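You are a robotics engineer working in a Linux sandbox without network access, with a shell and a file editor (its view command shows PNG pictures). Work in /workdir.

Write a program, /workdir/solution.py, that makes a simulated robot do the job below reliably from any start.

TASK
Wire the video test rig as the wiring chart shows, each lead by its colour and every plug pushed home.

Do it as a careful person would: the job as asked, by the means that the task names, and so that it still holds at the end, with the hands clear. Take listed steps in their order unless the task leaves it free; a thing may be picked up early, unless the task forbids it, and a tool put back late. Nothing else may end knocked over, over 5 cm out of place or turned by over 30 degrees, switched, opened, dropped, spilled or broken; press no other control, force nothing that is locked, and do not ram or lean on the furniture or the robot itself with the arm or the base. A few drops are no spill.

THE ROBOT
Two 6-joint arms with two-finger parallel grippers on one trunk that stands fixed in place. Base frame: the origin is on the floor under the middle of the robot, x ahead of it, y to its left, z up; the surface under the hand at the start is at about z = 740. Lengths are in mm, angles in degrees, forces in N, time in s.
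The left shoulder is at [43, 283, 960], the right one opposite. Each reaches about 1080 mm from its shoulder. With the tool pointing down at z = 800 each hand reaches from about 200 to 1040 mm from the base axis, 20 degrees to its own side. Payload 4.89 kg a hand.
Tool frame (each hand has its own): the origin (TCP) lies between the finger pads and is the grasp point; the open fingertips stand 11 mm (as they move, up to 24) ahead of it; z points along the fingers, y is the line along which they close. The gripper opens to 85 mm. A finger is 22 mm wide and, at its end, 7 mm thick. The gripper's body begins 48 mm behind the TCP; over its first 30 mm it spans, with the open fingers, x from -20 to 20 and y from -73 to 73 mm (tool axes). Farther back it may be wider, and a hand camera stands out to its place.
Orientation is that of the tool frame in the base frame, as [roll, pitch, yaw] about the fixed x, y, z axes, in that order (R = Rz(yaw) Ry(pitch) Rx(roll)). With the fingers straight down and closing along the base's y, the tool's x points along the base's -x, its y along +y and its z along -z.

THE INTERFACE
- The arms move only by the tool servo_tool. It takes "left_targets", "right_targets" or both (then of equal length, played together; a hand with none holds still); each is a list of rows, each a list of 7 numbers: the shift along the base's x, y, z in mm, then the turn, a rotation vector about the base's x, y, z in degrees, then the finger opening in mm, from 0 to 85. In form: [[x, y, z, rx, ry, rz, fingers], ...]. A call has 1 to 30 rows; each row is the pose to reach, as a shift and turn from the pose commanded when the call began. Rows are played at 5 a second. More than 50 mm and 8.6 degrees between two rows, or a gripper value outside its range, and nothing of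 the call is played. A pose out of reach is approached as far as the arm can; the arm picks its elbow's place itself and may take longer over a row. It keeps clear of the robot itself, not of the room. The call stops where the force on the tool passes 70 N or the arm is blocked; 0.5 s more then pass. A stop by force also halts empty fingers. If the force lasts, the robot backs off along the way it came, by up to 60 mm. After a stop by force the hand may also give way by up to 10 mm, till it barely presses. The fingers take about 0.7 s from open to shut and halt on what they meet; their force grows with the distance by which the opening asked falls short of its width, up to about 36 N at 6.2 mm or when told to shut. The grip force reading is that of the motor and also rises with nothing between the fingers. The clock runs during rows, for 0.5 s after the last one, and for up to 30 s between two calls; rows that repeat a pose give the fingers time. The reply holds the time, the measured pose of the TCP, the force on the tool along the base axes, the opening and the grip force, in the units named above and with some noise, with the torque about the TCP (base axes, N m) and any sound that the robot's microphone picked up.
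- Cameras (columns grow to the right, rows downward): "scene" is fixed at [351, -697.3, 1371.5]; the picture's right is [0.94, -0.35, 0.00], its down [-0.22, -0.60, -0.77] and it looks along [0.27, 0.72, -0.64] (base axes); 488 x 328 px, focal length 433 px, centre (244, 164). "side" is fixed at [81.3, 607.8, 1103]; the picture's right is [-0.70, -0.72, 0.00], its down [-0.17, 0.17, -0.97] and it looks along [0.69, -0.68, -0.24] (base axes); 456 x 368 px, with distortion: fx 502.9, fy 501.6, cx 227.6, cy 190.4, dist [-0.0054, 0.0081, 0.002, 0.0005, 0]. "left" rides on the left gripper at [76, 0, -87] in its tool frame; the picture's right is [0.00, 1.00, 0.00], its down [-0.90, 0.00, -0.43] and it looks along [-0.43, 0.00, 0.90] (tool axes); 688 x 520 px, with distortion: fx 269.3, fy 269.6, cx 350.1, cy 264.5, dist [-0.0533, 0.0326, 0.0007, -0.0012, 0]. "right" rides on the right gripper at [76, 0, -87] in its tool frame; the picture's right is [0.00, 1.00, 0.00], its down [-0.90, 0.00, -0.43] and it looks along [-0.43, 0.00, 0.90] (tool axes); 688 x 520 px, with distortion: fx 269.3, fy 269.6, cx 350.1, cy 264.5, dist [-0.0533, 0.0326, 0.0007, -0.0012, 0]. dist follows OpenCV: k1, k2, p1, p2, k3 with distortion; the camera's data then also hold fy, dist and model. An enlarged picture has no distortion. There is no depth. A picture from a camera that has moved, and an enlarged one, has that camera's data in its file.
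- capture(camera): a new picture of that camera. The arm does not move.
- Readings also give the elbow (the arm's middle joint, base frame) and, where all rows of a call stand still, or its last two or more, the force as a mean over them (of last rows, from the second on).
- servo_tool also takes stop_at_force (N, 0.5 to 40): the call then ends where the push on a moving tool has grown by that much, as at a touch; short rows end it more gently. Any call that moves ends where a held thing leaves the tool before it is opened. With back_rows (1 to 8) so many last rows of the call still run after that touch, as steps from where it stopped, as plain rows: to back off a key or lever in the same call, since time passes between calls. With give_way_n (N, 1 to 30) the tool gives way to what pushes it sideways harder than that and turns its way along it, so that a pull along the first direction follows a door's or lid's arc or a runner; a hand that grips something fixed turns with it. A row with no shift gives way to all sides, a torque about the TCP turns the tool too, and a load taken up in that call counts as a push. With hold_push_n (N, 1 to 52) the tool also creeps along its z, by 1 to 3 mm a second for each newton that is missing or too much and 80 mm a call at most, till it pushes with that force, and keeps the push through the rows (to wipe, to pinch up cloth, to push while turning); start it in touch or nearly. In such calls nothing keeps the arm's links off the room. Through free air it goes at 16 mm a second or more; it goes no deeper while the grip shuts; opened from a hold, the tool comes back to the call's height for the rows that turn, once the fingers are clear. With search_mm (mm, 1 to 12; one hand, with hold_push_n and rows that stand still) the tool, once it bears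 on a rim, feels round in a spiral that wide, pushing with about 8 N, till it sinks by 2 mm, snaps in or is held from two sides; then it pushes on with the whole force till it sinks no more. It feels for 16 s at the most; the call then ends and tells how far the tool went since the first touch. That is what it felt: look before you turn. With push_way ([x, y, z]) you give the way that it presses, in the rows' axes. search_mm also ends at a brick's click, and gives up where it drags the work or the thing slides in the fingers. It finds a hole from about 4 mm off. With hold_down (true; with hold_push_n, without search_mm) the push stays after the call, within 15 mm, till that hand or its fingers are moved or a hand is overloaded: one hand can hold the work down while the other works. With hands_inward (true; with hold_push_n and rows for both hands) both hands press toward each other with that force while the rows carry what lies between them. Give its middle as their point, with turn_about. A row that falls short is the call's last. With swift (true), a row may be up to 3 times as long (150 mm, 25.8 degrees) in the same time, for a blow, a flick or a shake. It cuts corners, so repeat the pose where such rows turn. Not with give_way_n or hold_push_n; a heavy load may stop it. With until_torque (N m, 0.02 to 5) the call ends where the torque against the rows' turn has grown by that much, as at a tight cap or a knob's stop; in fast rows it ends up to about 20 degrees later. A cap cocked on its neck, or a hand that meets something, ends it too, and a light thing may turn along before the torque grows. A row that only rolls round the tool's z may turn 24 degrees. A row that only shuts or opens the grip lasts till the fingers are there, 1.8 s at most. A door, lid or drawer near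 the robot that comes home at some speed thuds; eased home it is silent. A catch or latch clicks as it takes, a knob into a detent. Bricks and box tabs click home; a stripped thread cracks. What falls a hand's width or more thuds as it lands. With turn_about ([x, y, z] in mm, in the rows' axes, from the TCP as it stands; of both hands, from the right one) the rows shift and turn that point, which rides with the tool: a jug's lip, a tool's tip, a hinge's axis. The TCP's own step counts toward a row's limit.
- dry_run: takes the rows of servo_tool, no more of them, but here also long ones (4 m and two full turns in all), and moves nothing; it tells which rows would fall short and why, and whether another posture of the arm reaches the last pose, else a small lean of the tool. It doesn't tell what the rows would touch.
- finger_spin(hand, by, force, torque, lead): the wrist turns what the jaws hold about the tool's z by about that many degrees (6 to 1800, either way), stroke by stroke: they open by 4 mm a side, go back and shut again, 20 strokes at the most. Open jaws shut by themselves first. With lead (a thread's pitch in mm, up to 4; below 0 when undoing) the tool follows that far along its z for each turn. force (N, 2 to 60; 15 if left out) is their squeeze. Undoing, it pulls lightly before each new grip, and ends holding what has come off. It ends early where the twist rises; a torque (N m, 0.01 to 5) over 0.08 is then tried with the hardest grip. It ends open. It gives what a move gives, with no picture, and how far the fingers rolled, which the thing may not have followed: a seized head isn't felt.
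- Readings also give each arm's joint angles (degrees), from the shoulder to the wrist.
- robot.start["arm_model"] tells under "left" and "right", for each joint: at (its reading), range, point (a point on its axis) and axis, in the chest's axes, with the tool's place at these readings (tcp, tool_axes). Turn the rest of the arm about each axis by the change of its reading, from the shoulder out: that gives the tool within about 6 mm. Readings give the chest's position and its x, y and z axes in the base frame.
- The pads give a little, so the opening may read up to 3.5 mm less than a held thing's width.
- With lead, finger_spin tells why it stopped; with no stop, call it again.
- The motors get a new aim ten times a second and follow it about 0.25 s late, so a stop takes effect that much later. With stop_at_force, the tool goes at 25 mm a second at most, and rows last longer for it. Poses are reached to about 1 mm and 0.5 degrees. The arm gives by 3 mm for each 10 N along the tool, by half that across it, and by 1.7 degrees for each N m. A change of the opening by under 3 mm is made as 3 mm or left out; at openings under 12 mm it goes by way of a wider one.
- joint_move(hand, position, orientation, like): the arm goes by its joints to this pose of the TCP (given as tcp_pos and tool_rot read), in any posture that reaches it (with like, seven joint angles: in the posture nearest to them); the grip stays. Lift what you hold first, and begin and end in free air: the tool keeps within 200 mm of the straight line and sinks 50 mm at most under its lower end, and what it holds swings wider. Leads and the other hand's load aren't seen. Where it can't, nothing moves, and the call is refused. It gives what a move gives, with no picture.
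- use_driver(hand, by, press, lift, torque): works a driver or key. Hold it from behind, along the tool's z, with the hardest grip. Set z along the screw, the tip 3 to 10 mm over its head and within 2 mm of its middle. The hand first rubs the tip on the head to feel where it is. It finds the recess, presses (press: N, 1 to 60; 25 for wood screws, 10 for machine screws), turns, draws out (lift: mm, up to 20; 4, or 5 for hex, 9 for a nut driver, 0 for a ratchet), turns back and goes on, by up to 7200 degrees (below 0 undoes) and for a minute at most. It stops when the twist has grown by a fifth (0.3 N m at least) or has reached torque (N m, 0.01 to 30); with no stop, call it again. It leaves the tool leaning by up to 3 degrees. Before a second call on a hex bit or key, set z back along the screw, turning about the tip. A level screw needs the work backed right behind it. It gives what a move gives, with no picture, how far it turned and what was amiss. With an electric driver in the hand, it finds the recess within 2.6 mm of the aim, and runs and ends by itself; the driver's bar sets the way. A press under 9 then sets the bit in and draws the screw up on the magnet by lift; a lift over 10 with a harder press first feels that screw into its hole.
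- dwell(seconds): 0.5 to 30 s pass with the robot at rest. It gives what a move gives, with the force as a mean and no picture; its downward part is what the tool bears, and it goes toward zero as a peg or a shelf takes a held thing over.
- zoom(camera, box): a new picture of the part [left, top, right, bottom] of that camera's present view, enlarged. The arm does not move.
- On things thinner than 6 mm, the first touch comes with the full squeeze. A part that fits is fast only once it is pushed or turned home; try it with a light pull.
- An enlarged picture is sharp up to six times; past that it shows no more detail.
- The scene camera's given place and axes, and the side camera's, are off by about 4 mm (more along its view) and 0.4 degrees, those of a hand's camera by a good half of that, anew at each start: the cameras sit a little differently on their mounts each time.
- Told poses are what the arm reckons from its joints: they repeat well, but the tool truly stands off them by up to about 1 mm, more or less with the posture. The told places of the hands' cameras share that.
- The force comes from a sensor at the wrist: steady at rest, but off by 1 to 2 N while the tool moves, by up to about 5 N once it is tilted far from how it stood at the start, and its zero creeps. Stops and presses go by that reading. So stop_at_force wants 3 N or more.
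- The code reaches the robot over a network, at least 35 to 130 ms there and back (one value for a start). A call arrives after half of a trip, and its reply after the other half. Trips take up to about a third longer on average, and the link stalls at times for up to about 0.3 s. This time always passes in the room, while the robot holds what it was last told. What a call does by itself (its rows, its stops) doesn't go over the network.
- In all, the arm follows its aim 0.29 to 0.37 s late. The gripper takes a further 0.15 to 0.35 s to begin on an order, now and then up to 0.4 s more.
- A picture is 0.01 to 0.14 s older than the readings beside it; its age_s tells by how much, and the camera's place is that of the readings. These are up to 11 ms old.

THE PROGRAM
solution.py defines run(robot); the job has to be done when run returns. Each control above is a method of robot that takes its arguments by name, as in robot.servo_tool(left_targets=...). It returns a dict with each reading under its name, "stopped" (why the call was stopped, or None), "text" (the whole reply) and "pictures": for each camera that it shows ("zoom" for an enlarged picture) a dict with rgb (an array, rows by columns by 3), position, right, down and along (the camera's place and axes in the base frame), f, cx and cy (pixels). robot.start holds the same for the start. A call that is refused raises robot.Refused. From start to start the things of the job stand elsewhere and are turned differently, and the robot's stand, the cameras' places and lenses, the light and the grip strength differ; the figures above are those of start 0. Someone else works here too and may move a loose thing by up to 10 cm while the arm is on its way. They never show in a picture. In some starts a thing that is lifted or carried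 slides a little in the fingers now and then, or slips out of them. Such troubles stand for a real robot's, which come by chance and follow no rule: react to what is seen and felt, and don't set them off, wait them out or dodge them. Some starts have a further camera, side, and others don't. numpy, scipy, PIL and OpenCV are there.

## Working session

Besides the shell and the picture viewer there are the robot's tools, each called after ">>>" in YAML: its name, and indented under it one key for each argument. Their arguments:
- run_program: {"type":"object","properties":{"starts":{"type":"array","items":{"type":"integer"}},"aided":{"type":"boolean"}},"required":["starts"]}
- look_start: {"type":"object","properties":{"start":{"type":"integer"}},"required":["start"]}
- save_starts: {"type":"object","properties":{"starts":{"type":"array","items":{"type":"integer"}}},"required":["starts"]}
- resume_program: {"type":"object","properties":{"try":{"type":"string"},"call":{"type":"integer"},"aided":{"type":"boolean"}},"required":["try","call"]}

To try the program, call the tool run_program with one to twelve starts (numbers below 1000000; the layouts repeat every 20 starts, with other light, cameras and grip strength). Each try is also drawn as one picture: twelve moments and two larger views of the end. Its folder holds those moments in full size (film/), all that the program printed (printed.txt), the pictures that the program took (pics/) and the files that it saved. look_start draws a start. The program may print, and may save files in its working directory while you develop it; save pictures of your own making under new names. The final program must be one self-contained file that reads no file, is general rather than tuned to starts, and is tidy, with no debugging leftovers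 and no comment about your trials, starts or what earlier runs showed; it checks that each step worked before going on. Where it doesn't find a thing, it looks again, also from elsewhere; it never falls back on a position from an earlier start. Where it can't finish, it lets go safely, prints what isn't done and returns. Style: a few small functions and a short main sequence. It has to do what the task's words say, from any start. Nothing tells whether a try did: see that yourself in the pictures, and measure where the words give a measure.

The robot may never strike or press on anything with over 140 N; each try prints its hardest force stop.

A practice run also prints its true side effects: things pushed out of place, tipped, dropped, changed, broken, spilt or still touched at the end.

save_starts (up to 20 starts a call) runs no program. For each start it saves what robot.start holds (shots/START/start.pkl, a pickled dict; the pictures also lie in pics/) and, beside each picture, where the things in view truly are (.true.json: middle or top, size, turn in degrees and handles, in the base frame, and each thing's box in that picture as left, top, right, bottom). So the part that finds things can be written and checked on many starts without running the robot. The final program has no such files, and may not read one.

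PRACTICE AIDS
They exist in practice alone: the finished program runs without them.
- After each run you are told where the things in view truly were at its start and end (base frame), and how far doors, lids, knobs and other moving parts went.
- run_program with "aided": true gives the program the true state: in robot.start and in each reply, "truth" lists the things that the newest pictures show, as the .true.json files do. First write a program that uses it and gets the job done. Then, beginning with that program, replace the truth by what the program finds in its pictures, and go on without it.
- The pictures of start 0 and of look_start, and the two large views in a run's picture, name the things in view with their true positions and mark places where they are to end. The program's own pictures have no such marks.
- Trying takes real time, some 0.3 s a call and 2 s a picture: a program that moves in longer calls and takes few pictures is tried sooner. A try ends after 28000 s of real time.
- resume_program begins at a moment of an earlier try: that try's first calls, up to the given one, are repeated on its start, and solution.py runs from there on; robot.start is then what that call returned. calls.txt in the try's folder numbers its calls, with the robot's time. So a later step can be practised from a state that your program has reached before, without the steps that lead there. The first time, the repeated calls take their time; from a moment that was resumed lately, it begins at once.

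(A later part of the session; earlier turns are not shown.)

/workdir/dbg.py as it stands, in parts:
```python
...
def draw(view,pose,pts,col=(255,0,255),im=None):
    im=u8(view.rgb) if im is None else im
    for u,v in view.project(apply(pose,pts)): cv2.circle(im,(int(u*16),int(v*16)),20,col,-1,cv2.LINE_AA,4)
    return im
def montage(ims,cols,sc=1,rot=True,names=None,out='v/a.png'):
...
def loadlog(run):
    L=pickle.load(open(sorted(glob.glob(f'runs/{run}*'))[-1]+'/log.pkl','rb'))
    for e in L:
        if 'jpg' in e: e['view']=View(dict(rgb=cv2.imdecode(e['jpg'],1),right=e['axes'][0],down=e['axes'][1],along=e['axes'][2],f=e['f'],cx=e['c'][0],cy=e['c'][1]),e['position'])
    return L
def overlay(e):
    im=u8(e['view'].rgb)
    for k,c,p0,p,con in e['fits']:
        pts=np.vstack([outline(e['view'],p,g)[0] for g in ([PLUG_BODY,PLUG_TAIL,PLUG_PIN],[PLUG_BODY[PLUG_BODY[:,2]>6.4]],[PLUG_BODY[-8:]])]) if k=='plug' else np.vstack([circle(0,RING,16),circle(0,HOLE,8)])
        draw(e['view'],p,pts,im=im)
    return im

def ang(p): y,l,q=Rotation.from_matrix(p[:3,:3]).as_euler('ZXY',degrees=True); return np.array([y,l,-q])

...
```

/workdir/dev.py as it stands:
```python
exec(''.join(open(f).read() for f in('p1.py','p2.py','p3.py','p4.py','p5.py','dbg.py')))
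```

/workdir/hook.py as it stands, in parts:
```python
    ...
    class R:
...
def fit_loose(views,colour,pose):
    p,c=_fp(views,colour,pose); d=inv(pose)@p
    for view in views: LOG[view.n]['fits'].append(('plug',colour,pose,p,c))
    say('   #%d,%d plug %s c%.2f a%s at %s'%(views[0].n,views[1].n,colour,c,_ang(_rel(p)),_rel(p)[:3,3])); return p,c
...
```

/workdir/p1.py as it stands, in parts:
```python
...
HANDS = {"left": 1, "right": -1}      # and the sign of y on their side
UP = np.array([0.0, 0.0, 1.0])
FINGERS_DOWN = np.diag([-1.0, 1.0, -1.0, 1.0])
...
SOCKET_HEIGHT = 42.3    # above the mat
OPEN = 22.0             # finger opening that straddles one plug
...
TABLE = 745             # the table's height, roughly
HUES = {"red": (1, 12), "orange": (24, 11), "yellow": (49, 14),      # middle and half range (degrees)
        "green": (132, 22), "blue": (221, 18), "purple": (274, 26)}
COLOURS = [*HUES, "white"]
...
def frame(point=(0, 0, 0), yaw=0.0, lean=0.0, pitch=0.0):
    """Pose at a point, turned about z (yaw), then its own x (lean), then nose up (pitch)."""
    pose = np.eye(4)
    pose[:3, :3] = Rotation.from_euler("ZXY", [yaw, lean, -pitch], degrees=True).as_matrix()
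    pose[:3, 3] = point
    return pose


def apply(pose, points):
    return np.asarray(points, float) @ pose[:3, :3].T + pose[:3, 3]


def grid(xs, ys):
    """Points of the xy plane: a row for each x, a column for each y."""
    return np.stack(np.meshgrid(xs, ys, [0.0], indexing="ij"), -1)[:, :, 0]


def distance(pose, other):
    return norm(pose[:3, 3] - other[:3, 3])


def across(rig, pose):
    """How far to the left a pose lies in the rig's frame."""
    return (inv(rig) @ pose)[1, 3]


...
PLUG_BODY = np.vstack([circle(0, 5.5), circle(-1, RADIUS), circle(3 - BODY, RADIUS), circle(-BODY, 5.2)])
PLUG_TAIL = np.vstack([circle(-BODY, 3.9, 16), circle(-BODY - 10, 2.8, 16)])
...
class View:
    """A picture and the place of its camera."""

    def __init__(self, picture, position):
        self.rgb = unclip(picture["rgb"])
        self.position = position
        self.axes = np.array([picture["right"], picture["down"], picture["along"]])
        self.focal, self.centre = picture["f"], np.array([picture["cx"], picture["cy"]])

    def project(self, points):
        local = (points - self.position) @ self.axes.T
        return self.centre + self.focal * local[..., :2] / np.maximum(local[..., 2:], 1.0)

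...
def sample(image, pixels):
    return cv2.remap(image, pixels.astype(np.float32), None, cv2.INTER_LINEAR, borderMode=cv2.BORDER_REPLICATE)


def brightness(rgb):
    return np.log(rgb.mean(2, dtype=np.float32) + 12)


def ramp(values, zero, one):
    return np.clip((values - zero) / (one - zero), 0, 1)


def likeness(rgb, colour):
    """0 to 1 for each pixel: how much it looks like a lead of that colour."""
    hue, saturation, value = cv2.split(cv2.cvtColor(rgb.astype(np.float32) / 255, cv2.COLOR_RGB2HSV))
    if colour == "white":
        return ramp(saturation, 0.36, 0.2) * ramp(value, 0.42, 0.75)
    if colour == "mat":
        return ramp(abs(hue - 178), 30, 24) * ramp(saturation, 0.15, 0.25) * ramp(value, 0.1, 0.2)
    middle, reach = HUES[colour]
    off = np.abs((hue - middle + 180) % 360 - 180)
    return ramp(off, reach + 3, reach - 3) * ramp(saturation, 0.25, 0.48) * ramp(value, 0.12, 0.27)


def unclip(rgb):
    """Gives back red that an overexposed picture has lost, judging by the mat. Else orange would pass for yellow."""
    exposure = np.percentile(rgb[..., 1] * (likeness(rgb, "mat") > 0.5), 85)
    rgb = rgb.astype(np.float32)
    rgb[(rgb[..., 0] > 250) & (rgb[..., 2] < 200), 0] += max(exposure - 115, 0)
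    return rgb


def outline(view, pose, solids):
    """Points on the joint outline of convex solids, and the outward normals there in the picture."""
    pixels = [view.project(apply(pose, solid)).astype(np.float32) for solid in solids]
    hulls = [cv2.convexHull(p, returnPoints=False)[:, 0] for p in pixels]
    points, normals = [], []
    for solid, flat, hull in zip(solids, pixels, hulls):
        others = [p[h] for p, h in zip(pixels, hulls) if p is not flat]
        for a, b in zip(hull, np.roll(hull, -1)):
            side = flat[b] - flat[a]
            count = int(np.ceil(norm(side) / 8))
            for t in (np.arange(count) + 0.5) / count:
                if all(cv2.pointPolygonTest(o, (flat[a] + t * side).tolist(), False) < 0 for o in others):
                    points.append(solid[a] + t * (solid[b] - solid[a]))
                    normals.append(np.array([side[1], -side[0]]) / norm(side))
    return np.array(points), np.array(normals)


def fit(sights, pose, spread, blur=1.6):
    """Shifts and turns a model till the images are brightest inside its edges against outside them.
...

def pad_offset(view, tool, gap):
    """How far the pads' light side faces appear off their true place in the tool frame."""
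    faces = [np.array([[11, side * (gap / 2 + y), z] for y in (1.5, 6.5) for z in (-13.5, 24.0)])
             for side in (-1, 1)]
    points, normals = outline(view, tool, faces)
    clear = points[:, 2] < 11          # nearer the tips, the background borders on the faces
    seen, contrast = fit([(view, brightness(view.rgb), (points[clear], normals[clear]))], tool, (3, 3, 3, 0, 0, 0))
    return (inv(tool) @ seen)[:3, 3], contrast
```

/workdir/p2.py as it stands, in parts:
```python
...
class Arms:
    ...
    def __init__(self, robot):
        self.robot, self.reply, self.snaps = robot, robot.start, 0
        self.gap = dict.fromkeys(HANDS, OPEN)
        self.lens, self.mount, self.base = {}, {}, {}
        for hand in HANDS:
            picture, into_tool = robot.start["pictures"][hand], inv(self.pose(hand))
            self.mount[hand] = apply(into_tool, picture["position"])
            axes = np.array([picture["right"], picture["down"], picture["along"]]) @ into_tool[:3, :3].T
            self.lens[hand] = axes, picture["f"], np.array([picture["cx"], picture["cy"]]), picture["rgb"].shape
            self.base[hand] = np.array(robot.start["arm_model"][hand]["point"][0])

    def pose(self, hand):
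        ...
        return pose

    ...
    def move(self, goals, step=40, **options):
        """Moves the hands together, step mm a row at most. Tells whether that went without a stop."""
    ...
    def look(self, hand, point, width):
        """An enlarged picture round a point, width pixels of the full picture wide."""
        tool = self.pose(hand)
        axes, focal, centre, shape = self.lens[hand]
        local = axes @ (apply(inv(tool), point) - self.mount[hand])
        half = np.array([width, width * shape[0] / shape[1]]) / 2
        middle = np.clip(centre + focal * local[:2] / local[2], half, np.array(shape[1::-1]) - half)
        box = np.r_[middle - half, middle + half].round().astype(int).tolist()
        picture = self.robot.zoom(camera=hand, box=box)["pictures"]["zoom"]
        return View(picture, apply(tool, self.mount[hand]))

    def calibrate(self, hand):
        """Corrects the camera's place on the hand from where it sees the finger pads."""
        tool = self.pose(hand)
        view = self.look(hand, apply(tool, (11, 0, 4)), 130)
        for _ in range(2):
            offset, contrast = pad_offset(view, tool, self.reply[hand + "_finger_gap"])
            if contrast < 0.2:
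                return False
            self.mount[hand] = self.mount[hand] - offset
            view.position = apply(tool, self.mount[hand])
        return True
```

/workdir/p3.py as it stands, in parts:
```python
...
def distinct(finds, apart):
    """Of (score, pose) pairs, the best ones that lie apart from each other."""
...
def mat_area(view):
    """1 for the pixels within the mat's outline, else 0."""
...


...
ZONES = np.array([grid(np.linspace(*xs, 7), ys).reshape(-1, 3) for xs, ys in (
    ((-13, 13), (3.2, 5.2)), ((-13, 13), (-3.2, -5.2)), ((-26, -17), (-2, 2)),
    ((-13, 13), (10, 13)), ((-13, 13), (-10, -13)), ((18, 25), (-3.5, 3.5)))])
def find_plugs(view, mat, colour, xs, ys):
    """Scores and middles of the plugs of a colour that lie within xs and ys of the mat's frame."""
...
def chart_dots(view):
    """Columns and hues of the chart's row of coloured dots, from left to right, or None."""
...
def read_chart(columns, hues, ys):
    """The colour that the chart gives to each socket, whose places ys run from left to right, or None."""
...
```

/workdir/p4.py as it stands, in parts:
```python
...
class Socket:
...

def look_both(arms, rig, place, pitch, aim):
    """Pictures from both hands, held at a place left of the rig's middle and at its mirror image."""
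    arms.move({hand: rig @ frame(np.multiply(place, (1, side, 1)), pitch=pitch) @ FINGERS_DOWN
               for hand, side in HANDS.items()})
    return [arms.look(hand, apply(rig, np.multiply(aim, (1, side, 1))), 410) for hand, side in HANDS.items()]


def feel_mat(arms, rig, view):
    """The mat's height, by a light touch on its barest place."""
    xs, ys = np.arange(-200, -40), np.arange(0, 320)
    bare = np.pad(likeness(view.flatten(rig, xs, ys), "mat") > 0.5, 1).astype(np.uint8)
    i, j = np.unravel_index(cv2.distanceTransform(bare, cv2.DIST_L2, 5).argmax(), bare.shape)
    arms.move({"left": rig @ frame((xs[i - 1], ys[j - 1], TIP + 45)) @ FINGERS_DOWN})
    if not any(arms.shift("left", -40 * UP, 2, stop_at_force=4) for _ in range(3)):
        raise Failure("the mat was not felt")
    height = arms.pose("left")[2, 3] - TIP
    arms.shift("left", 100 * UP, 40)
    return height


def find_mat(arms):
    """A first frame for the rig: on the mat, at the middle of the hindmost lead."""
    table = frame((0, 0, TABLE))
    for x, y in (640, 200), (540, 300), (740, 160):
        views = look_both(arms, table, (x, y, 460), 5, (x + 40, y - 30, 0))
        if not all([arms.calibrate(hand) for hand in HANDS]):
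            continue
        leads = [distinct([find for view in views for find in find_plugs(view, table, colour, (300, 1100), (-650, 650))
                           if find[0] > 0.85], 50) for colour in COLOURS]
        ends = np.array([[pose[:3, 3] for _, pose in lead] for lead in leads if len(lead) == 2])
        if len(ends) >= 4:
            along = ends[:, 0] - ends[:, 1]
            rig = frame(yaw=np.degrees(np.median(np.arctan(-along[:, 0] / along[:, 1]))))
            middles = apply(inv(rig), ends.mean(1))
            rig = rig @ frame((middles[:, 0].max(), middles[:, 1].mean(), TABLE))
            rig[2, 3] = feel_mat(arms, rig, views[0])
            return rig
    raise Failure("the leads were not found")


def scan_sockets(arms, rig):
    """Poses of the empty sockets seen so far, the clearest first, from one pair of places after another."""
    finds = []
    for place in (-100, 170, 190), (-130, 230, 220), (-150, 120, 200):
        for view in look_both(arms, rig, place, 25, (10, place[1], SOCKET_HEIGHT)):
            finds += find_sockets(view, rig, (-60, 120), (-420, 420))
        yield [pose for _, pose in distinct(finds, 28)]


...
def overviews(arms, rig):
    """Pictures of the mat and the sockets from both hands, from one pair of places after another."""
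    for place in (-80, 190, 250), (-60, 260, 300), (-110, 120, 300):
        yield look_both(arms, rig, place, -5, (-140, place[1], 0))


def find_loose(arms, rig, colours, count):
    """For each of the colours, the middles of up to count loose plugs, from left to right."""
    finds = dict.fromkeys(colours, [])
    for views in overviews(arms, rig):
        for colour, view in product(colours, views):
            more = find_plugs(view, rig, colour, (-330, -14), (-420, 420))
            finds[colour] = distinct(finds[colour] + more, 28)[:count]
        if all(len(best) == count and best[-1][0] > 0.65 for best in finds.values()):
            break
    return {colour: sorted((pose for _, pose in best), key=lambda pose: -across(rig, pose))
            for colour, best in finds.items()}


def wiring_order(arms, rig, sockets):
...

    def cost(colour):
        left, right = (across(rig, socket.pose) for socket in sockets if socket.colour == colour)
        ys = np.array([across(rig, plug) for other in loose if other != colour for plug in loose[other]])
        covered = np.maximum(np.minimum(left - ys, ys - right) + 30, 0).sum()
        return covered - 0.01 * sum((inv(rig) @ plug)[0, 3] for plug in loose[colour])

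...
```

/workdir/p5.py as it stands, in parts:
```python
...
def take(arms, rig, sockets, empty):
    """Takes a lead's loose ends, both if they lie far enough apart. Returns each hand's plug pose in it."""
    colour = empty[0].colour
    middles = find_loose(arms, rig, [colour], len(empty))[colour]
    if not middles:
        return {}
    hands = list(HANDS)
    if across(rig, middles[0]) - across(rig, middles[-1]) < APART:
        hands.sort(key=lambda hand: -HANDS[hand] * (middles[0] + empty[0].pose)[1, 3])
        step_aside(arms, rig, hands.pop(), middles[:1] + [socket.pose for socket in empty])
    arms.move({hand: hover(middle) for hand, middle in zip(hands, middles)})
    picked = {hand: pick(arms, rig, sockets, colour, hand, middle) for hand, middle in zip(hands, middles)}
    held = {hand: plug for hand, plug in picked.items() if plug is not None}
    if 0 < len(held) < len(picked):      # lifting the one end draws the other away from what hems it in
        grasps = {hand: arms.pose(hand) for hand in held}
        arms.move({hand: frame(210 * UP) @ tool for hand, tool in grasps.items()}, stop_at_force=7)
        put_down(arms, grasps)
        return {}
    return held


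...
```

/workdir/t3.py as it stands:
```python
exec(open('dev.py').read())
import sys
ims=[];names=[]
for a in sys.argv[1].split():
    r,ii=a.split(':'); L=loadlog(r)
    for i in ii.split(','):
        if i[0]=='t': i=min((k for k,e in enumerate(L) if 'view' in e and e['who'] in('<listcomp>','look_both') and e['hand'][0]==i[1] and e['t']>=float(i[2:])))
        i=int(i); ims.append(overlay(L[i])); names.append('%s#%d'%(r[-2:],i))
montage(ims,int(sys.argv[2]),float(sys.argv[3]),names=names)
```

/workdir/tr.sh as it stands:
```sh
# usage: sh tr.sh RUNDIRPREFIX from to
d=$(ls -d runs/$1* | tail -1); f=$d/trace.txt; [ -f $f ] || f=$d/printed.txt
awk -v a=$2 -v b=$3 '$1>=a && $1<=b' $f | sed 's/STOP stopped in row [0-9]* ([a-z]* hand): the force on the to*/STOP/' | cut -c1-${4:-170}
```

View /workdir/v/a.png

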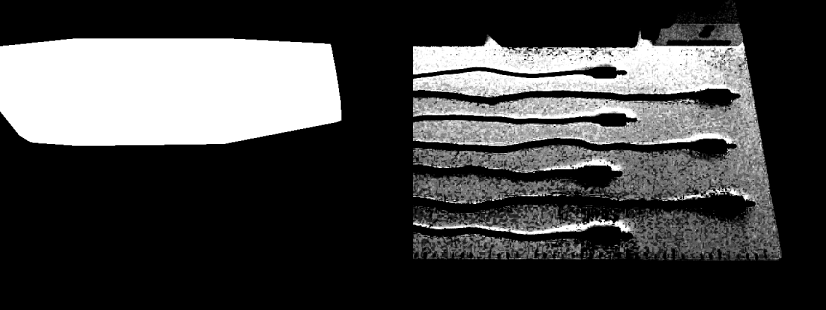

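```bash
cd /workdir && python - <<'E'
s=open('p1.py').read()
a=s.index('def unclip'); b=s.index('def outline(view')
s=s[:a]+'''def develop(rgb, tint):
    """A picture freed of the camera's tint, and given back the red whose loss in glare turns orange into yellow."""
    raw = rgb.astype(np.float32)
    rgb = raw / tint ** ramp(raw.min(2, keepdims=True), 230, 150)      # white glare has no tint
    exposure = np.percentile(rgb[..., 1] * (likeness(rgb, "mat") > 0.5), 85)
    lost = (raw[..., 0] > 250) & (raw[..., 2] < 200)
    rgb[lost, 0] += np.maximum(2.3 * exposure - rgb[lost, 0], 0) / 2
    return rgb


'''+s[b:]
s=s.replace('''    def __init__(self, picture, position):
        self.rgb = unclip(picture["rgb"])
''','''    def __init__(self, picture, position, tint):
        self.rgb = develop(picture["rgb"], tint)
''')
s=s.replace("rgb.astype(np.float32) / 255, cv2.COLOR_RGB2HSV","rgb / 255, cv2.COLOR_RGB2HSV")
a=s.index('def pad_offset')
s=s[:a]+'''def fit_pads(view, tool, gap):
    """How far the pads' grey side faces appear off their place in the tool frame, how clearly, and in what colour."""
    faces = [np.array([[11, side * (gap / 2 + y), z] for y in (1.5, 6.5) for z in (-13.5, 24.0)])
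             for side in (-1, 1)]
    points, normals = outline(view, tool, faces)
    clear = points[:, 2] < 11          # nearer the tips, the background borders on the faces
    seen, contrast = fit([(view, brightness(view.rgb), (points[clear], normals[clear]))], tool, (3, 3, 3, 0, 0, 0))
    middles = np.mean(faces, 1)[:, None] + np.outer(np.arange(-15, 15), UP)
    return (inv(tool) @ seen)[:3, 3], contrast, sample(view.rgb, view.project(apply(seen, middles))).mean((0, 1))
'''
open('p1.py','w').write(s)
s=open('p2.py').read()
s=s.replace('''        self.gap = dict.fromkeys(HANDS, OPEN)
''','''        self.gap, self.tint = dict.fromkeys(HANDS, OPEN), dict.fromkeys(HANDS, 1)
''')
s=s.replace("return View(picture, apply(tool, self.mount[hand]))","return View(picture, apply(tool, self.mount[hand]), self.tint[hand])")
a=s.index('    def calibrate')
s=s[:a]+'''    def calibrate(self, hand):
        """Corrects the camera's place on the hand and its tint from how it sees the finger pads."""
        tool, self.tint[hand] = self.pose(hand), 1
        view = self.look(hand, apply(tool, (11, 0, 4)), 130)
        for _ in range(2):
            offset, contrast, grey = fit_pads(view, tool, self.reply[hand + "_finger_gap"])
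            if contrast < 0.2:
                return False
            self.mount[hand], self.tint[hand] = self.mount[hand] - offset, grey / grey[1]
            view.position = apply(tool, self.mount[hand])
        return True
'''
open('p2.py','w').write(s)
s=open('p4.py').read()
a=s.index('def look_both'); b=s.index('def feel_mat')
s=s[:a]+'''def move_both(arms, rig, place, pitch):
    """Takes the hands to a place left of the rig's middle and to its mirror image."""
    arms.move({hand: rig @ frame(np.multiply(place, (1, side, 1)), pitch=pitch) @ FINGERS_DOWN
               for hand, side in HANDS.items()})


def look_both(arms, rig, aim):
    """Pictures from the hands of a point left of the rig's middle and of its mirror image."""
    return [arms.look(hand, apply(rig, np.multiply(aim, (1, side, 1))), 410) for hand, side in HANDS.items()]


'''+s[b:]
s=s.replace('''        views = look_both(arms, table, (x, y, 460), 5, (x + 40, y - 30, 0))
        if not all([arms.calibrate(hand) for hand in HANDS]):
            continue
''','''        move_both(arms, table, (x, y, 460), 5)
        if not all(map(arms.calibrate, HANDS)):
            continue
        views = look_both(arms, table, (x + 40, y - 30, 0))
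''')
s=s.replace('''        for view in look_both(arms, rig, place, 25, (10, place[1], SOCKET_HEIGHT)):
''','''        move_both(arms, rig, place, 25)
        for view in look_both(arms, rig, (10, place[1], SOCKET_HEIGHT)):
''')
s=s.replace('''        yield look_both(arms, rig, place, -5, (-140, place[1], 0))
''','''        move_both(arms, rig, place, -5)
        yield look_both(arms, rig, (-140, place[1], 0))
''')
a=s.index('def find_loose'); b=s.index('    def cost(colour)')
s=s[:a]+'''def find_loose(arms, rig, sockets, colour):
    """The middles of a lead's loose plugs, from left to right."""
    finds, filled = [], [socket.pose for socket in sockets if socket.colour == colour and socket.filled]
    for views in overviews(arms, rig):
        more = [(score, pose) for view in views for score, pose in find_plugs(view, rig, colour, (-330, -14), (-420, 420))
                if all(distance(pose, socket) > 60 for socket in filled)]
        finds = distinct(finds + more, 28)[:2 - len(filled)]
        if len(filled) + sum(score > 0.65 for score, _ in finds) == 2:
            break
    return sorted((pose for _, pose in finds), key=lambda pose: -across(rig, pose))


def wiring_order(arms, rig, sockets):
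    """The colours so ordered that no plugged lead loops round a loose plug; else the hindmost comes first."""
    loose = {colour: find_loose(arms, rig, sockets, colour) for colour in COLOURS}

'''+s[b:]
open('p4.py','w').write(s)
s=open('p5.py').read()
s=s.replace("middles = find_loose(arms, rig, [colour], len(empty))[colour]","middles = find_loose(arms, rig, sockets, colour)")
open('p5.py','w').write(s)
s=open('dbg.py').read()
s=s.replace('''    for e in L:
        if 'jpg' in e: e['view']=View(dict(rgb=cv2.imdecode(e['jpg'],1),right=e['axes'][0],down=e['axes'][1],along=e['axes'][2],f=e['f'],cx=e['c'][0],cy=e['c'][1]),e['position'])
''','''    tint={}
    for e in L:
        if 'jpg' in e:
            e['pic']=dict(rgb=cv2.imdecode(e['jpg'],1),right=e['axes'][0],down=e['axes'][1],along=e['axes'][2],f=e['f'],cx=e['c'][0],cy=e['c'][1])
            if e['who']=='calibrate':
                g=fit_pads(View(e['pic'],e['position'],1),e['tool'],e['gap'])[2]; tint[e['hand']]=g/g[1]
    L=[Lazy(e) for e in L]
    for e in L:
        if 'jpg' in e: e['tint']=1 if e['who']=='calibrate' else tint.get(e['hand'],1)
''')
s+='''
class Lazy(dict):
    def __contains__(self,k): return dict.__contains__(self,'jpg' if k=='view' else k)
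    def __missing__(self,k):
        if k!='view': raise KeyError(k)
        self['view']=View(self['pic'],self['position'],self['tint']); return self['view']
'''
open('dbg.py','w').write(s)
E
cat > t12.py <<'E'
exec(open('dev.py').read())
from multiprocessing import Pool
def one(d):
    L=loadlog(d[5:]); R=[e for e in L if e['who']=='rig'][0]; out={c:[] for c in COLOURS+['mat']}
    for e in L:
        if e['who'] in('locate','line_up') and e['fits'] and e['fits'][0][0]=='plug' and e['fits'][0][4]>0.35:
            v=e['view']; f=e['fits'][0]; assert v.rgb.dtype==np.float32
            H=cv2.cvtColor(v.rgb/255,cv2.COLOR_RGB2HSV)
            px=cv2.cvtColor(sample(v.rgb,v.project(apply(f[3],grid(np.linspace(-26,-4,12),np.linspace(-4.5,4.5,7))+UP*5)))/255,cv2.COLOR_RGB2HSV).reshape(-1,3)
            if f[1]=='red': px[:,0]=(px[:,0]+180)%360-180
            out[f[1]].append(np.r_[np.percentile(px,25,0),np.percentile(px,75,0),e['who']=='line_up'])
            if e['who']=='locate': out['mat'].append(np.r_[np.percentile(H.reshape(-1,3),35,0),np.percentile(H.reshape(-1,3),65,0),0])
    ch=[e for e in L if e['who']=='survey']; res=[]
    for e in ch:
        dots=chart_dots(e['view']); c=dots and read_chart(*dots,[across(R['rig'],p) for p,_ in R['sockets']]); res.append(''.join(x[0] for x in c) if c else None)
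    return d,out,res
ds={d.split('start')[1]:d for d in sorted(glob.glob('runs/01[4-8]*')+glob.glob('runs/02[67]*')+glob.glob('runs/032*')) if 'rig' in open(d+('/trace.txt' if __import__('os').path.exists(d+'/trace.txt') else '/printed.txt')).read()}
with Pool(4) as p: R=p.map(one,list(ds.values()))
for c in COLOURS+['mat']:
    A=np.array([x for r in R for x in r[1][c]])
    for k in(0,1):
        B=A[A[:,6]==k]
        if len(B): print(c,'held' if k else 'loose',len(B),'low',np.percentile(B[:,:3],1,0),'mid',np.median((B[:,:3]+B[:,3:6])/2,0),'high',np.percentile(B[:,3:6],99,0))
print([(r[0],r[2]) for r in R if r[2]!=['woworgbyygbrpp']],len(R))
E
nproc; time python t12.py
```

```text
2
red loose 268 low [-1.01  0.74  0.5 ] mid [1.26 0.92 0.74] high [4.25 0.99 1.12]
red held 130 low [-0.04  0.82  0.3 ] mid [2.23 0.93 0.47] high [6.55 1.   0.7 ]
orange loose 278 low [17.23  0.59  0.52] mid [25.56  0.86  0.82] high [29.34  0.99  1.11]
orange held 89 low [25.66  0.86  0.34] mid [27.41  0.95  0.54] high [221.62   1.     0.83]
yellow loose 290 low [37.91  0.58  0.57] mid [46.35  0.87  0.85] high [48.45  0.99  1.14]
yellow held 135 low [45.98  0.88  0.34] mid [47.33  0.96  0.53] high [48.55  1.    0.84]
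green loose 250 low [129.11   0.77   0.37] mid [134.66   0.92   0.59] high [137.82   0.98   0.84]
green held 129 low [117.62   0.72   0.22] mid [129.37   0.9    0.35] high [136.19   1.     0.55]
blue loose 320 low [219.77   0.78   0.47] mid [221.89   0.91   0.75] high [225.19   0.98   1.08]
blue held 125 low [219.28   0.78   0.29] mid [223.22   0.92   0.47] high [227.81   1.     0.94]
purple loose 272 low [266.88   0.59   0.43] mid [270.58   0.78   0.68] high [273.77   0.92   1.01]
purple held 132 low [268.72   0.64   0.23] mid [272.2    0.88   0.45] high [274.34   0.98   0.73]
white loose 268 low [0.   0.   0.63] mid [49.8   0.05  0.93] high [193.36   0.12   1.  ]
white held 122 low [36.74  0.02  0.33] mid [52.49  0.06  0.57] high [135.17   0.13   0.99]
mat loose 1946 low [48.76  0.38  0.29] mid [188.75   0.46   0.42] high [194.1    0.58   0.69]
[] 63
real	1m13.379s
user	2m10.225s
sys	0m12.722s
```

```bash
cd /workdir && python - <<'E'
s=open('p1.py').read()
s=s.replace('"blue": (221, 18), "purple": (274, 26)','"blue": (224, 16), "purple": (272, 24)')
s=s.replace("ramp(abs(hue - 178), 30, 24) * ramp(saturation, 0.15, 0.25)","ramp(abs(hue - 187), 22, 16) * ramp(saturation, 0.2, 0.3)")
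open('p1.py','w').write(s)
E
cat > t13.py <<'E'
exec(open('dev.py').read())
from multiprocessing import Pool
import os
X=dict(blue=-41,orange=-72,purple=-102,red=-134,white=-164,yellow=-196,green=-226)
def one(d):
    L=loadlog(d[5:]); R=[e for e in L if e['who']=='rig'][0]; rig=R['rig']
    B=[e for e in L if e['who'] in('look_both','<listcomp>')]
    first=B[:2]
    for e in first: e['position']=apply(e['tool'],R['mount'][e['hand']])
    table=frame((0,0,TABLE))
    leads=[[f[0] for f in distinct([f for e in first for f in find_plugs(e['view'],table,c,(300,1100),(-650,650))],50)] for c in COLOURS]
    n=sum(sum(s>0.85 for s in l)==2 for l in leads)
    O=[e for e in B if abs(ang(inv(rig)@e['tool']@FINGERS_DOWN)[2]+5)<1][:2]
    low=1; false=0
    for c in COLOURS:
        F=distinct([f for e in O for f in find_plugs(e['view'],rig,c,(-330,-14),(-420,420))],28)
        good=[s for s,p in F if abs((inv(rig)@p)[0,3]-X[c])<8]; bad=[s for s,p in F if abs((inv(rig)@p)[0,3]-X[c])>=8]+good[2:]
        low=min(low,good[1] if len(good)>1 else 0); false=max([false]+bad)
    return d[9:],n,round(float(low),2),round(float(false),2)
ds={d.split('start')[1]:d for d in sorted(glob.glob('runs/01[4-8]*')+glob.glob('runs/02[67]*')+glob.glob('runs/032*'))}
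with Pool(2) as p: R=p.map(one,list(ds.values()))
print('leads',sorted(R,key=lambda r:r[1])[:5]); print('low',sorted(R,key=lambda r:r[2])[:5]); print('false',sorted(R,key=lambda r:-r[3])[:5])
E
time python t13.py
```

```text
leads [('start50', np.int64(5), 0.79, 0.0), ('start30', np.int64(6), 0.8, 0.0), ('start64', np.int64(6), 0.88, 0.0), ('start70', np.int64(6), 0.89, 0.0), ('start250', np.int64(6), 0.88, 0.0)]
low [('start22', np.int64(7), 0.68, 0.0), ('start50', np.int64(5), 0.79, 0.0), ('start30', np.int64(6), 0.8, 0.0), ('start58', np.int64(7), 0.8, 0.0), ('start71', np.int64(7), 0.82, 0.0)]
false [('start20', np.int64(7), 0.98, 0.72), ('start26', np.int64(7), 0.97, 0.72), ('start24', np.int64(7), 0.98, 0.55), ('start21', np.int64(7), 0.96, 0.0), ('start22', np.int64(7), 0.68, 0.0)]
real	3m55.356s
user	7m33.815s
sys	0m10.259s
```

```bash
cd /workdir && cat > t14.py <<'E'
exec(open('dev.py').read())
X=dict(blue=-41,orange=-72,purple=-102,red=-134,white=-164,yellow=-196,green=-226)
ims=[];names=[]
for d in('014_start22','014_start20','018_start50','018_start58'):
    L=loadlog(d); rig=[e for e in L if e['who']=='rig'][0]['rig']
    O=[e for e in L if e['who'] in('look_both','<listcomp>') and abs(ang(inv(rig)@e['tool']@FINGERS_DOWN)[2]+5)<1][:2]
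    for e in O:
        for c in COLOURS:
            for s,p in find_plugs(e['view'],rig,c,(-330,-14),(-420,420)):
                if s<0.88:
                    print(d,e['hand'],c,'%.2f'%s,(inv(rig)@p)[:2,3]); ims+= [draw(e['view'],p,ZONES.reshape(-1,3)),likeness(e['view'].rgb,c)*mat_area(e['view'])]
montage(ims[:12],4,0.55)
E
python t14.py
```

```text
014_start22 right blue 0.68 [ -42. -177.]
014_start20 left white 0.72 [-19.5 238.5]
018_start50 left white 0.79 [-163.5  300. ]
018_start58 right white 0.80 [-165.  -163.5]
```

View /workdir/v/a.png

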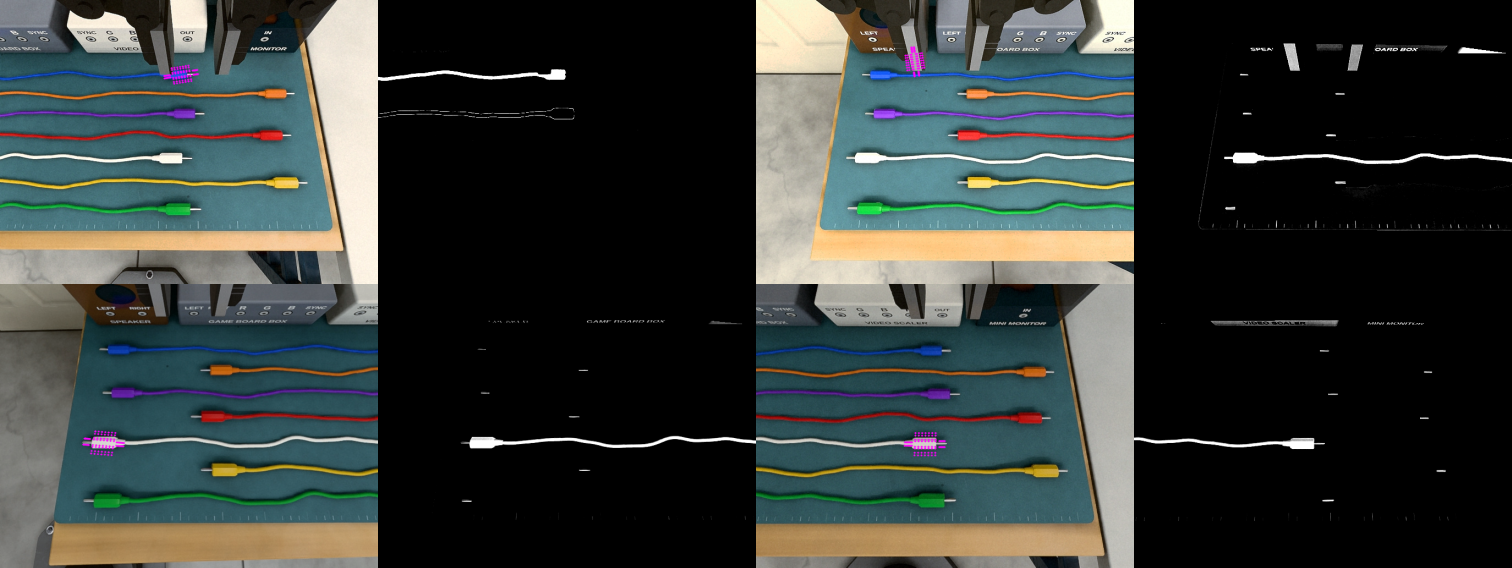

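```bash
cd /workdir && for k in "held white" "held" "plug white" "plug" "ring"; do echo "$k: $(grep -E " $k .*c0\.| $k c0\." runs/032*/trace.txt runs/02[67]*/trace.txt runs/018*/trace.txt | sed -E 's/runs\/([0-9]+)_start([0-9]+).* ([a-z]+) c(0\.[0-9]+).*/\4:\3@\1_\2/' | sort | head -9 | tr '\n' ' ')"; done
```

```text
held white: 0.26:white@027_71 0.28:white@032_252 0.30:white@026_62 0.30:white@032_262 0.31:white@032_76 0.34:white@027_73 0.36:white@018_53 0.36:white@018_57 0.37:white@026_61 
held: 0.22:orange@018_53 0.23:orange@026_67 0.24:orange@018_52 0.24:orange@027_66 0.25:orange@018_59 0.25:orange@032_276 0.26:white@027_71 0.28:orange@018_53 0.28:orange@018_55 
plug white: 0.30:white@027_71 0.32:white@032_262 0.34:white@032_76 0.35:white@032_276 0.36:white@032_252 0.38:white@026_66 0.39:white@018_53 0.40:white@026_66 0.41:white@026_66 
plug: 0.17:orange@026_66 0.19:orange@026_66 0.27:orange@026_66 0.30:white@027_71 0.32:white@032_262 0.34:white@032_76 0.35:blue@027_77 0.35:white@032_276 0.36:white@032_252 
ring: 0.09:ring@027_71 0.18:ring@018_55 0.18:ring@018_55 0.19:ring@018_55 0.19:ring@018_55 0.20:ring@018_55 0.20:ring@018_55 0.21:ring@018_55 0.21:ring@018_55 
```

```bash
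cd /workdir && grep -hE "plug white c0.3[0-5]|held white c0.2|ring c0.09|held orange c0.2[2-5]" runs/027_start71/trace.txt runs/032_start262/trace.txt runs/032_start76/trace.txt runs/032_start276/trace.txt runs/027_start66/trace.txt| cut -c1-120;  grep -hE "ring c0.(1|2[0-4])" runs/018_start55/trace.txt | head -3; grep -E "ring c0.[0-3]" runs/0[23]*/trace.txt | cut -c1-100 | head
```

```text
  119    #47 ring c0.09 d[ 2.2 -6.1 -0.6] at [   2.2 -115.9   41.7]
 1083    #422,424 plug white c0.30 a[-92.2   0.1  12.7] at [-163.5 -177.7    9.6]
 1156    #450 held white c0.26 d[ 0.7 -0.2 -3.2] a[ -0.4  -0.1 -13.4]
  787    #307,309 plug white c0.32 a[-90.1  -0.    1.6] at [-165.8 -173.9    6.8]
  788    #310,312 plug white c0.34 a[-90.6   0.1   5.8] at [-163.9 -176.2    7. ]
  587    #228 held orange c0.25 d[-0.2 -0.1 -0.2] a[-0.  -0.   0.1]
  782    #307,309 plug white c0.35 a[-91.    0.    5.2] at [-164.5 -175.2    6.9]
 1078    #402 held orange c0.24 d[ 1.3 -0.2 -0.7] a[ 0.  -0.   0.6]
  917    #412 ring c0.23 d[ 0.8  0.3 -0.3] at [  0.8 254.8  42. ]
  918    #415 ring c0.19 d[ 2.9  0.4 -1. ] at [  2.9 254.9  41.3]
  920    #418 ring c0.20 d[ 1.2  0.7 -0.1] at [  1.2 255.2  42.2]
runs/027_start71/trace.txt:  119    #47 ring c0.09 d[ 2.2 -6.1 -0.6] at [   2.2 -115.9   41.7]
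```

```bash
cd /workdir && sh tr.sh 027_start71 100 135; sh tr.sh 027_start71 1050 1177; python t3.py "027_start71:46,47,422,424,450 032_start262:307,309 032_start276:228 018_start55:415" 3 0.7
```

```text
  116 insert right blue
  119    #46 held blue c0.37 d[ 3.4 -0.2  9.4] a[-0.1  0.  11. ]
  119    #47 ring c0.09 d[ 2.2 -6.1 -0.6] at [   2.2 -115.9   41.7]
  122    #49 held blue c0.41 d[-1.2  0.   0.9] a[-0.1 -0.  -1.9]
  122    #50 ring c0.59 d[ 0.2 -0.4 -0.2] at [   0.2 -110.1   42.1]
  130    enter r tip [ 9.3  0.1 -1.6] F[ 4.2  2.3 -3.4] g12.8 STOP
  133    press_home r tip [11.   0.1 -1.7] F[-0.9  0.4 -1.3] g12.8 STOP
 1052 wire white
 1052 take
 1058 pick white left
 1060    #415,417 plug white c0.57 a[89.6  0.  -0. ] at [-164.7  312.     5.9]
 1060    plan [-21.9   0. ] [ 0. 14.] clear 74.7 cords 9.0 | [-21.9   0. ] [ 0. 14.] clear 74.7 cords 9.0 |
 1080    set_down l [-164.7  289.9   26.1] F[-0.4 -0.9 -0.1] g22.1 STOP
 1082 pick white right
 1083    #422,424 plug white c0.30 a[-92.2   0.1  12.7] at [-163.5 -177.7    9.6]
 1083    plan [-22.6  -0. ] [ 0. 14.] clear 56.1 cords 6.8 | [-22.6  -0. ] [ 0. 14.] clear 56.1 cords 6.8 |
 1104    set_down r [-162.7 -150.6   26.2] F[-0.3  1.2  0.1] g22.1 STOP
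 1106 carry True
 1131 insert left white
 1134    #435 held white c0.42 d[ 0.8 -0.2 -0.9] a[-0.2  0.   1. ]
 1134    #436 ring c0.47 d[ 0.4  0.5 -0.1] at [ -0.1 297.3  42.2]
 1136    #438 held white c0.44 d[ 0.5  0.1 -0.3] a[ 0.  -0.   0.4]
 1136    #439 ring c0.47 d[ 0.6  0.4 -0.3] at [  0.5 297.6  41.9]
 1144    enter l tip [10.2  0.3 -0.8] F[-0.9 -0.2 -0.5] g12.8 STOP
 1147    press_home l tip [15.7  0.3 -0.8] F[-3.  -1.  -1.3] g12.8 STOP heard: snap
 1153 insert right white
 1156    #450 held white c0.26 d[ 0.7 -0.2 -3.2] a[ -0.4  -0.1 -13.4]
 1156    #451 ring c0.52 d[-0.  -0.8  0.3] at [ -0.4 181.   42.6]
 1164    enter r tip [ 9.   0.1 -0.3] F[-0.3  0.4 -0.5] g12.8 STOP
 1168    press_home r tip [14.6  0.4 -0.5] F[-1.1 -0.5 -1. ] g13.2 STOP heard: snap
 1177 inspect [-1.  -0.6 -2.2 -0.1 -1.3 -0.2 -0.5 -1.  -2.2 -1.3 -1.4 -0.2 -0.3 -3.3] [1, 1, 1, 1, 1, 1, 1, 1, 1, 1, 1, 1, 1, 1]
 1177 END
```

View /workdir/v/a.png

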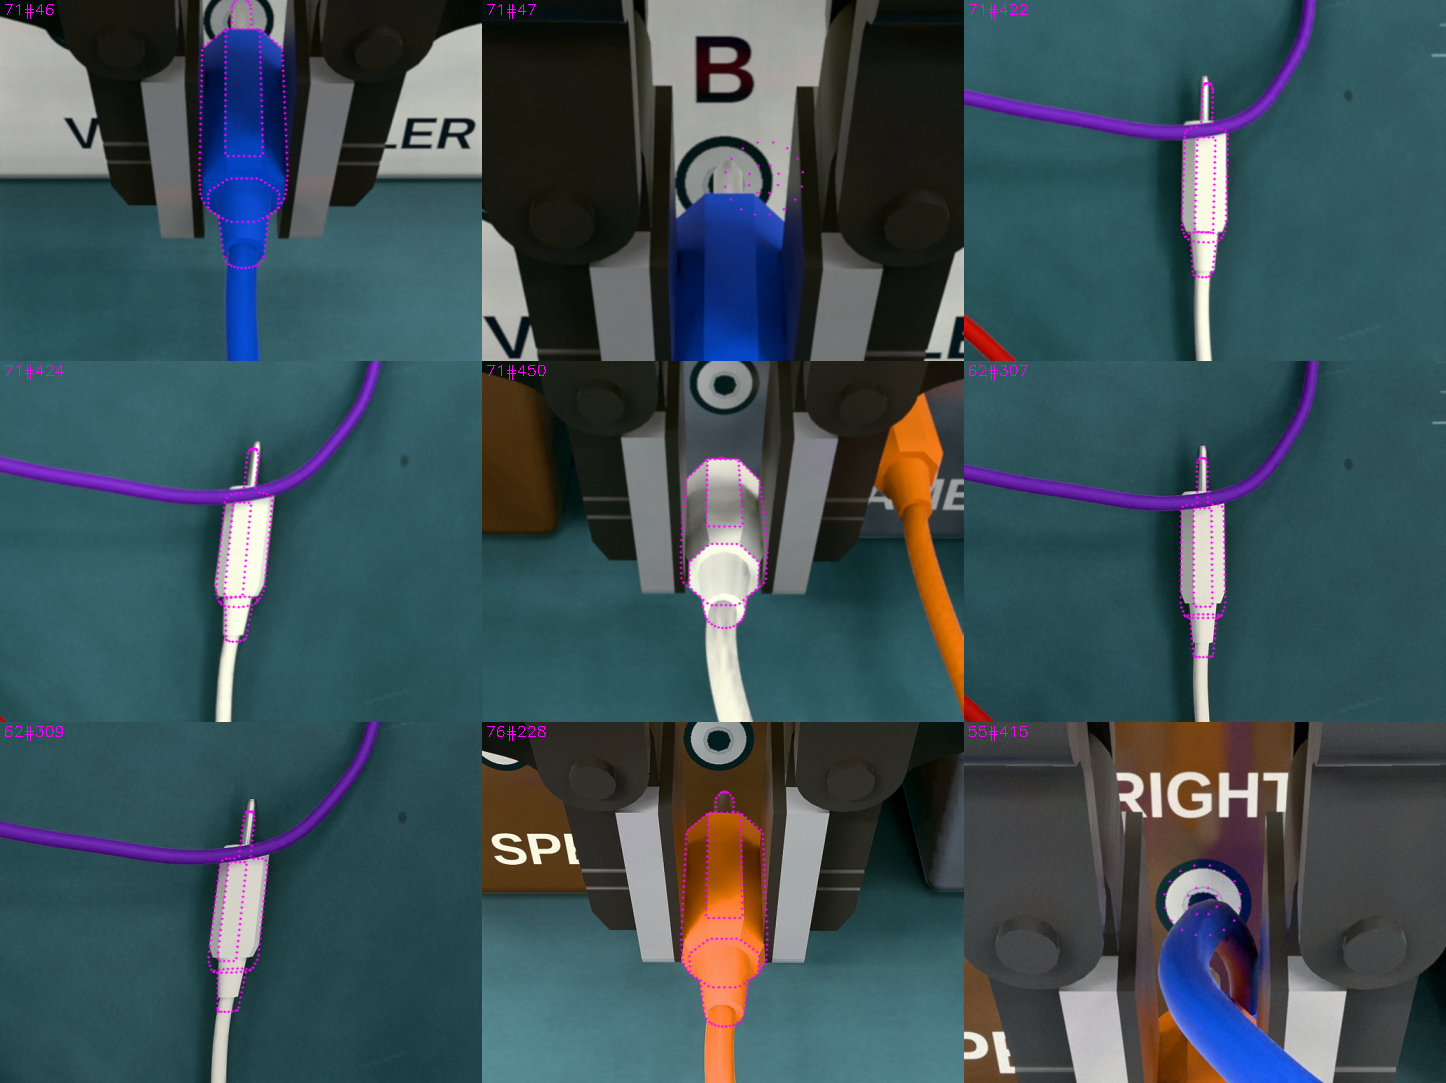

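```bash
cd /workdir && cat > t15.py <<'E'
exec(open('dev.py').read())
from multiprocessing import Pool
old=fit_plug
def new(views,colour,pose,spread):
    sights=[(view,(1+likeness(view.rgb,colour)-likeness(view.rgb,'mat'))/2,outline(view,pose,[PLUG_BODY,PLUG_TAIL])) for view in views]
    return fit(sights,pose,spread)
def one(d):
    global fit_plug
    L=loadlog(d[5:]); rig=[e for e in L if e['who']=='rig'][0]['rig']; out=[]; seen=set()
    E=[e for e in L if e['who']=='locate' and e['fits']]
    for a,b in zip(E[::2],E[1::2]):
        f=a['fits'][0]; key=f[1]+a['hand'][0]
        if key in seen or key not in('whiter','orangel','purpler','bluer','redl'): continue
        seen.add(key); r=[]
        for fit_plug in(old,new):
            p,c=fit_loose([a['view'],b['view']],f[1],f[2]); q=inv(rig)@p; r.append(np.r_[q[:3,3],(ang(q)[0]+180)%180-90,ang(q)[2],c])
        out.append((key,d[9:],np.array(r)))
    return out
ds=[d for d in sorted(glob.glob('runs/032*')+glob.glob('runs/027*')) if '217' not in d and '027_start76' not in d]
with Pool(2) as p: R=sum(p.map(one,ds),[])
for key in sorted({r[0] for r in R}):
    A=np.array([r[2] for r in R if r[0]==key])
    for k in(0,1): print(key,'old new'.split()[k],len(A),'mean',A[:,k].mean(0),'sd',A[:,k].std(0),'cmin %.2f'%A[:,k,5].min())
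E
time python t15.py
```

```text
bluer old 18 mean [ -40.44 -184.66    6.34   -0.17   -0.64    0.52] sd [2.06 0.96 1.01 0.37 0.43 0.03] cmin 0.45
bluer new 18 mean [ -40.23 -184.64    6.27    0.1    -0.6     0.43] sd [2.05 0.95 1.11 0.41 0.65 0.04] cmin 0.37
orangel old 18 mean [-70.64 159.79   6.18  -0.41  -0.5    0.53] sd [1.04 2.56 0.96 0.88 0.95 0.03] cmin 0.47
orangel new 18 mean [-70.51 159.77   6.12  -0.64  -0.57   0.41] sd [1.03 2.58 0.73 0.84 0.94 0.04] cmin 0.34
purpler old 18 mean [-101.89 -196.81    6.66   -0.29    0.71    0.56] sd [1.2  1.39 0.76 0.39 0.59 0.02] cmin 0.51
purpler new 18 mean [-101.71 -196.73    5.99    0.05   -0.76    0.46] sd [1.21 1.38 0.92 0.5  0.74 0.04] cmin 0.39
redl old 18 mean [-132.82  174.16    5.95   -0.26   -0.52    0.55] sd [0.96 1.19 0.91 0.39 0.55 0.02] cmin 0.52
redl new 18 mean [-132.8   174.16    5.89   -0.29   -0.87    0.46] sd [0.96 1.19 0.86 0.41 0.57 0.04] cmin 0.38
whiter old 18 mean [-164.77 -178.04    5.46   -0.69   -0.53    0.44] sd [2.25 2.33 2.04 1.78 5.64 0.07] cmin 0.33
whiter new 18 mean [-164.83 -178.67    6.32   -0.98    1.18    0.41] sd [2.25 2.23 1.14 1.57 4.21 0.05] cmin 0.32
real	1m21.709s
user	2m38.902s
sys	0m1.633s
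```

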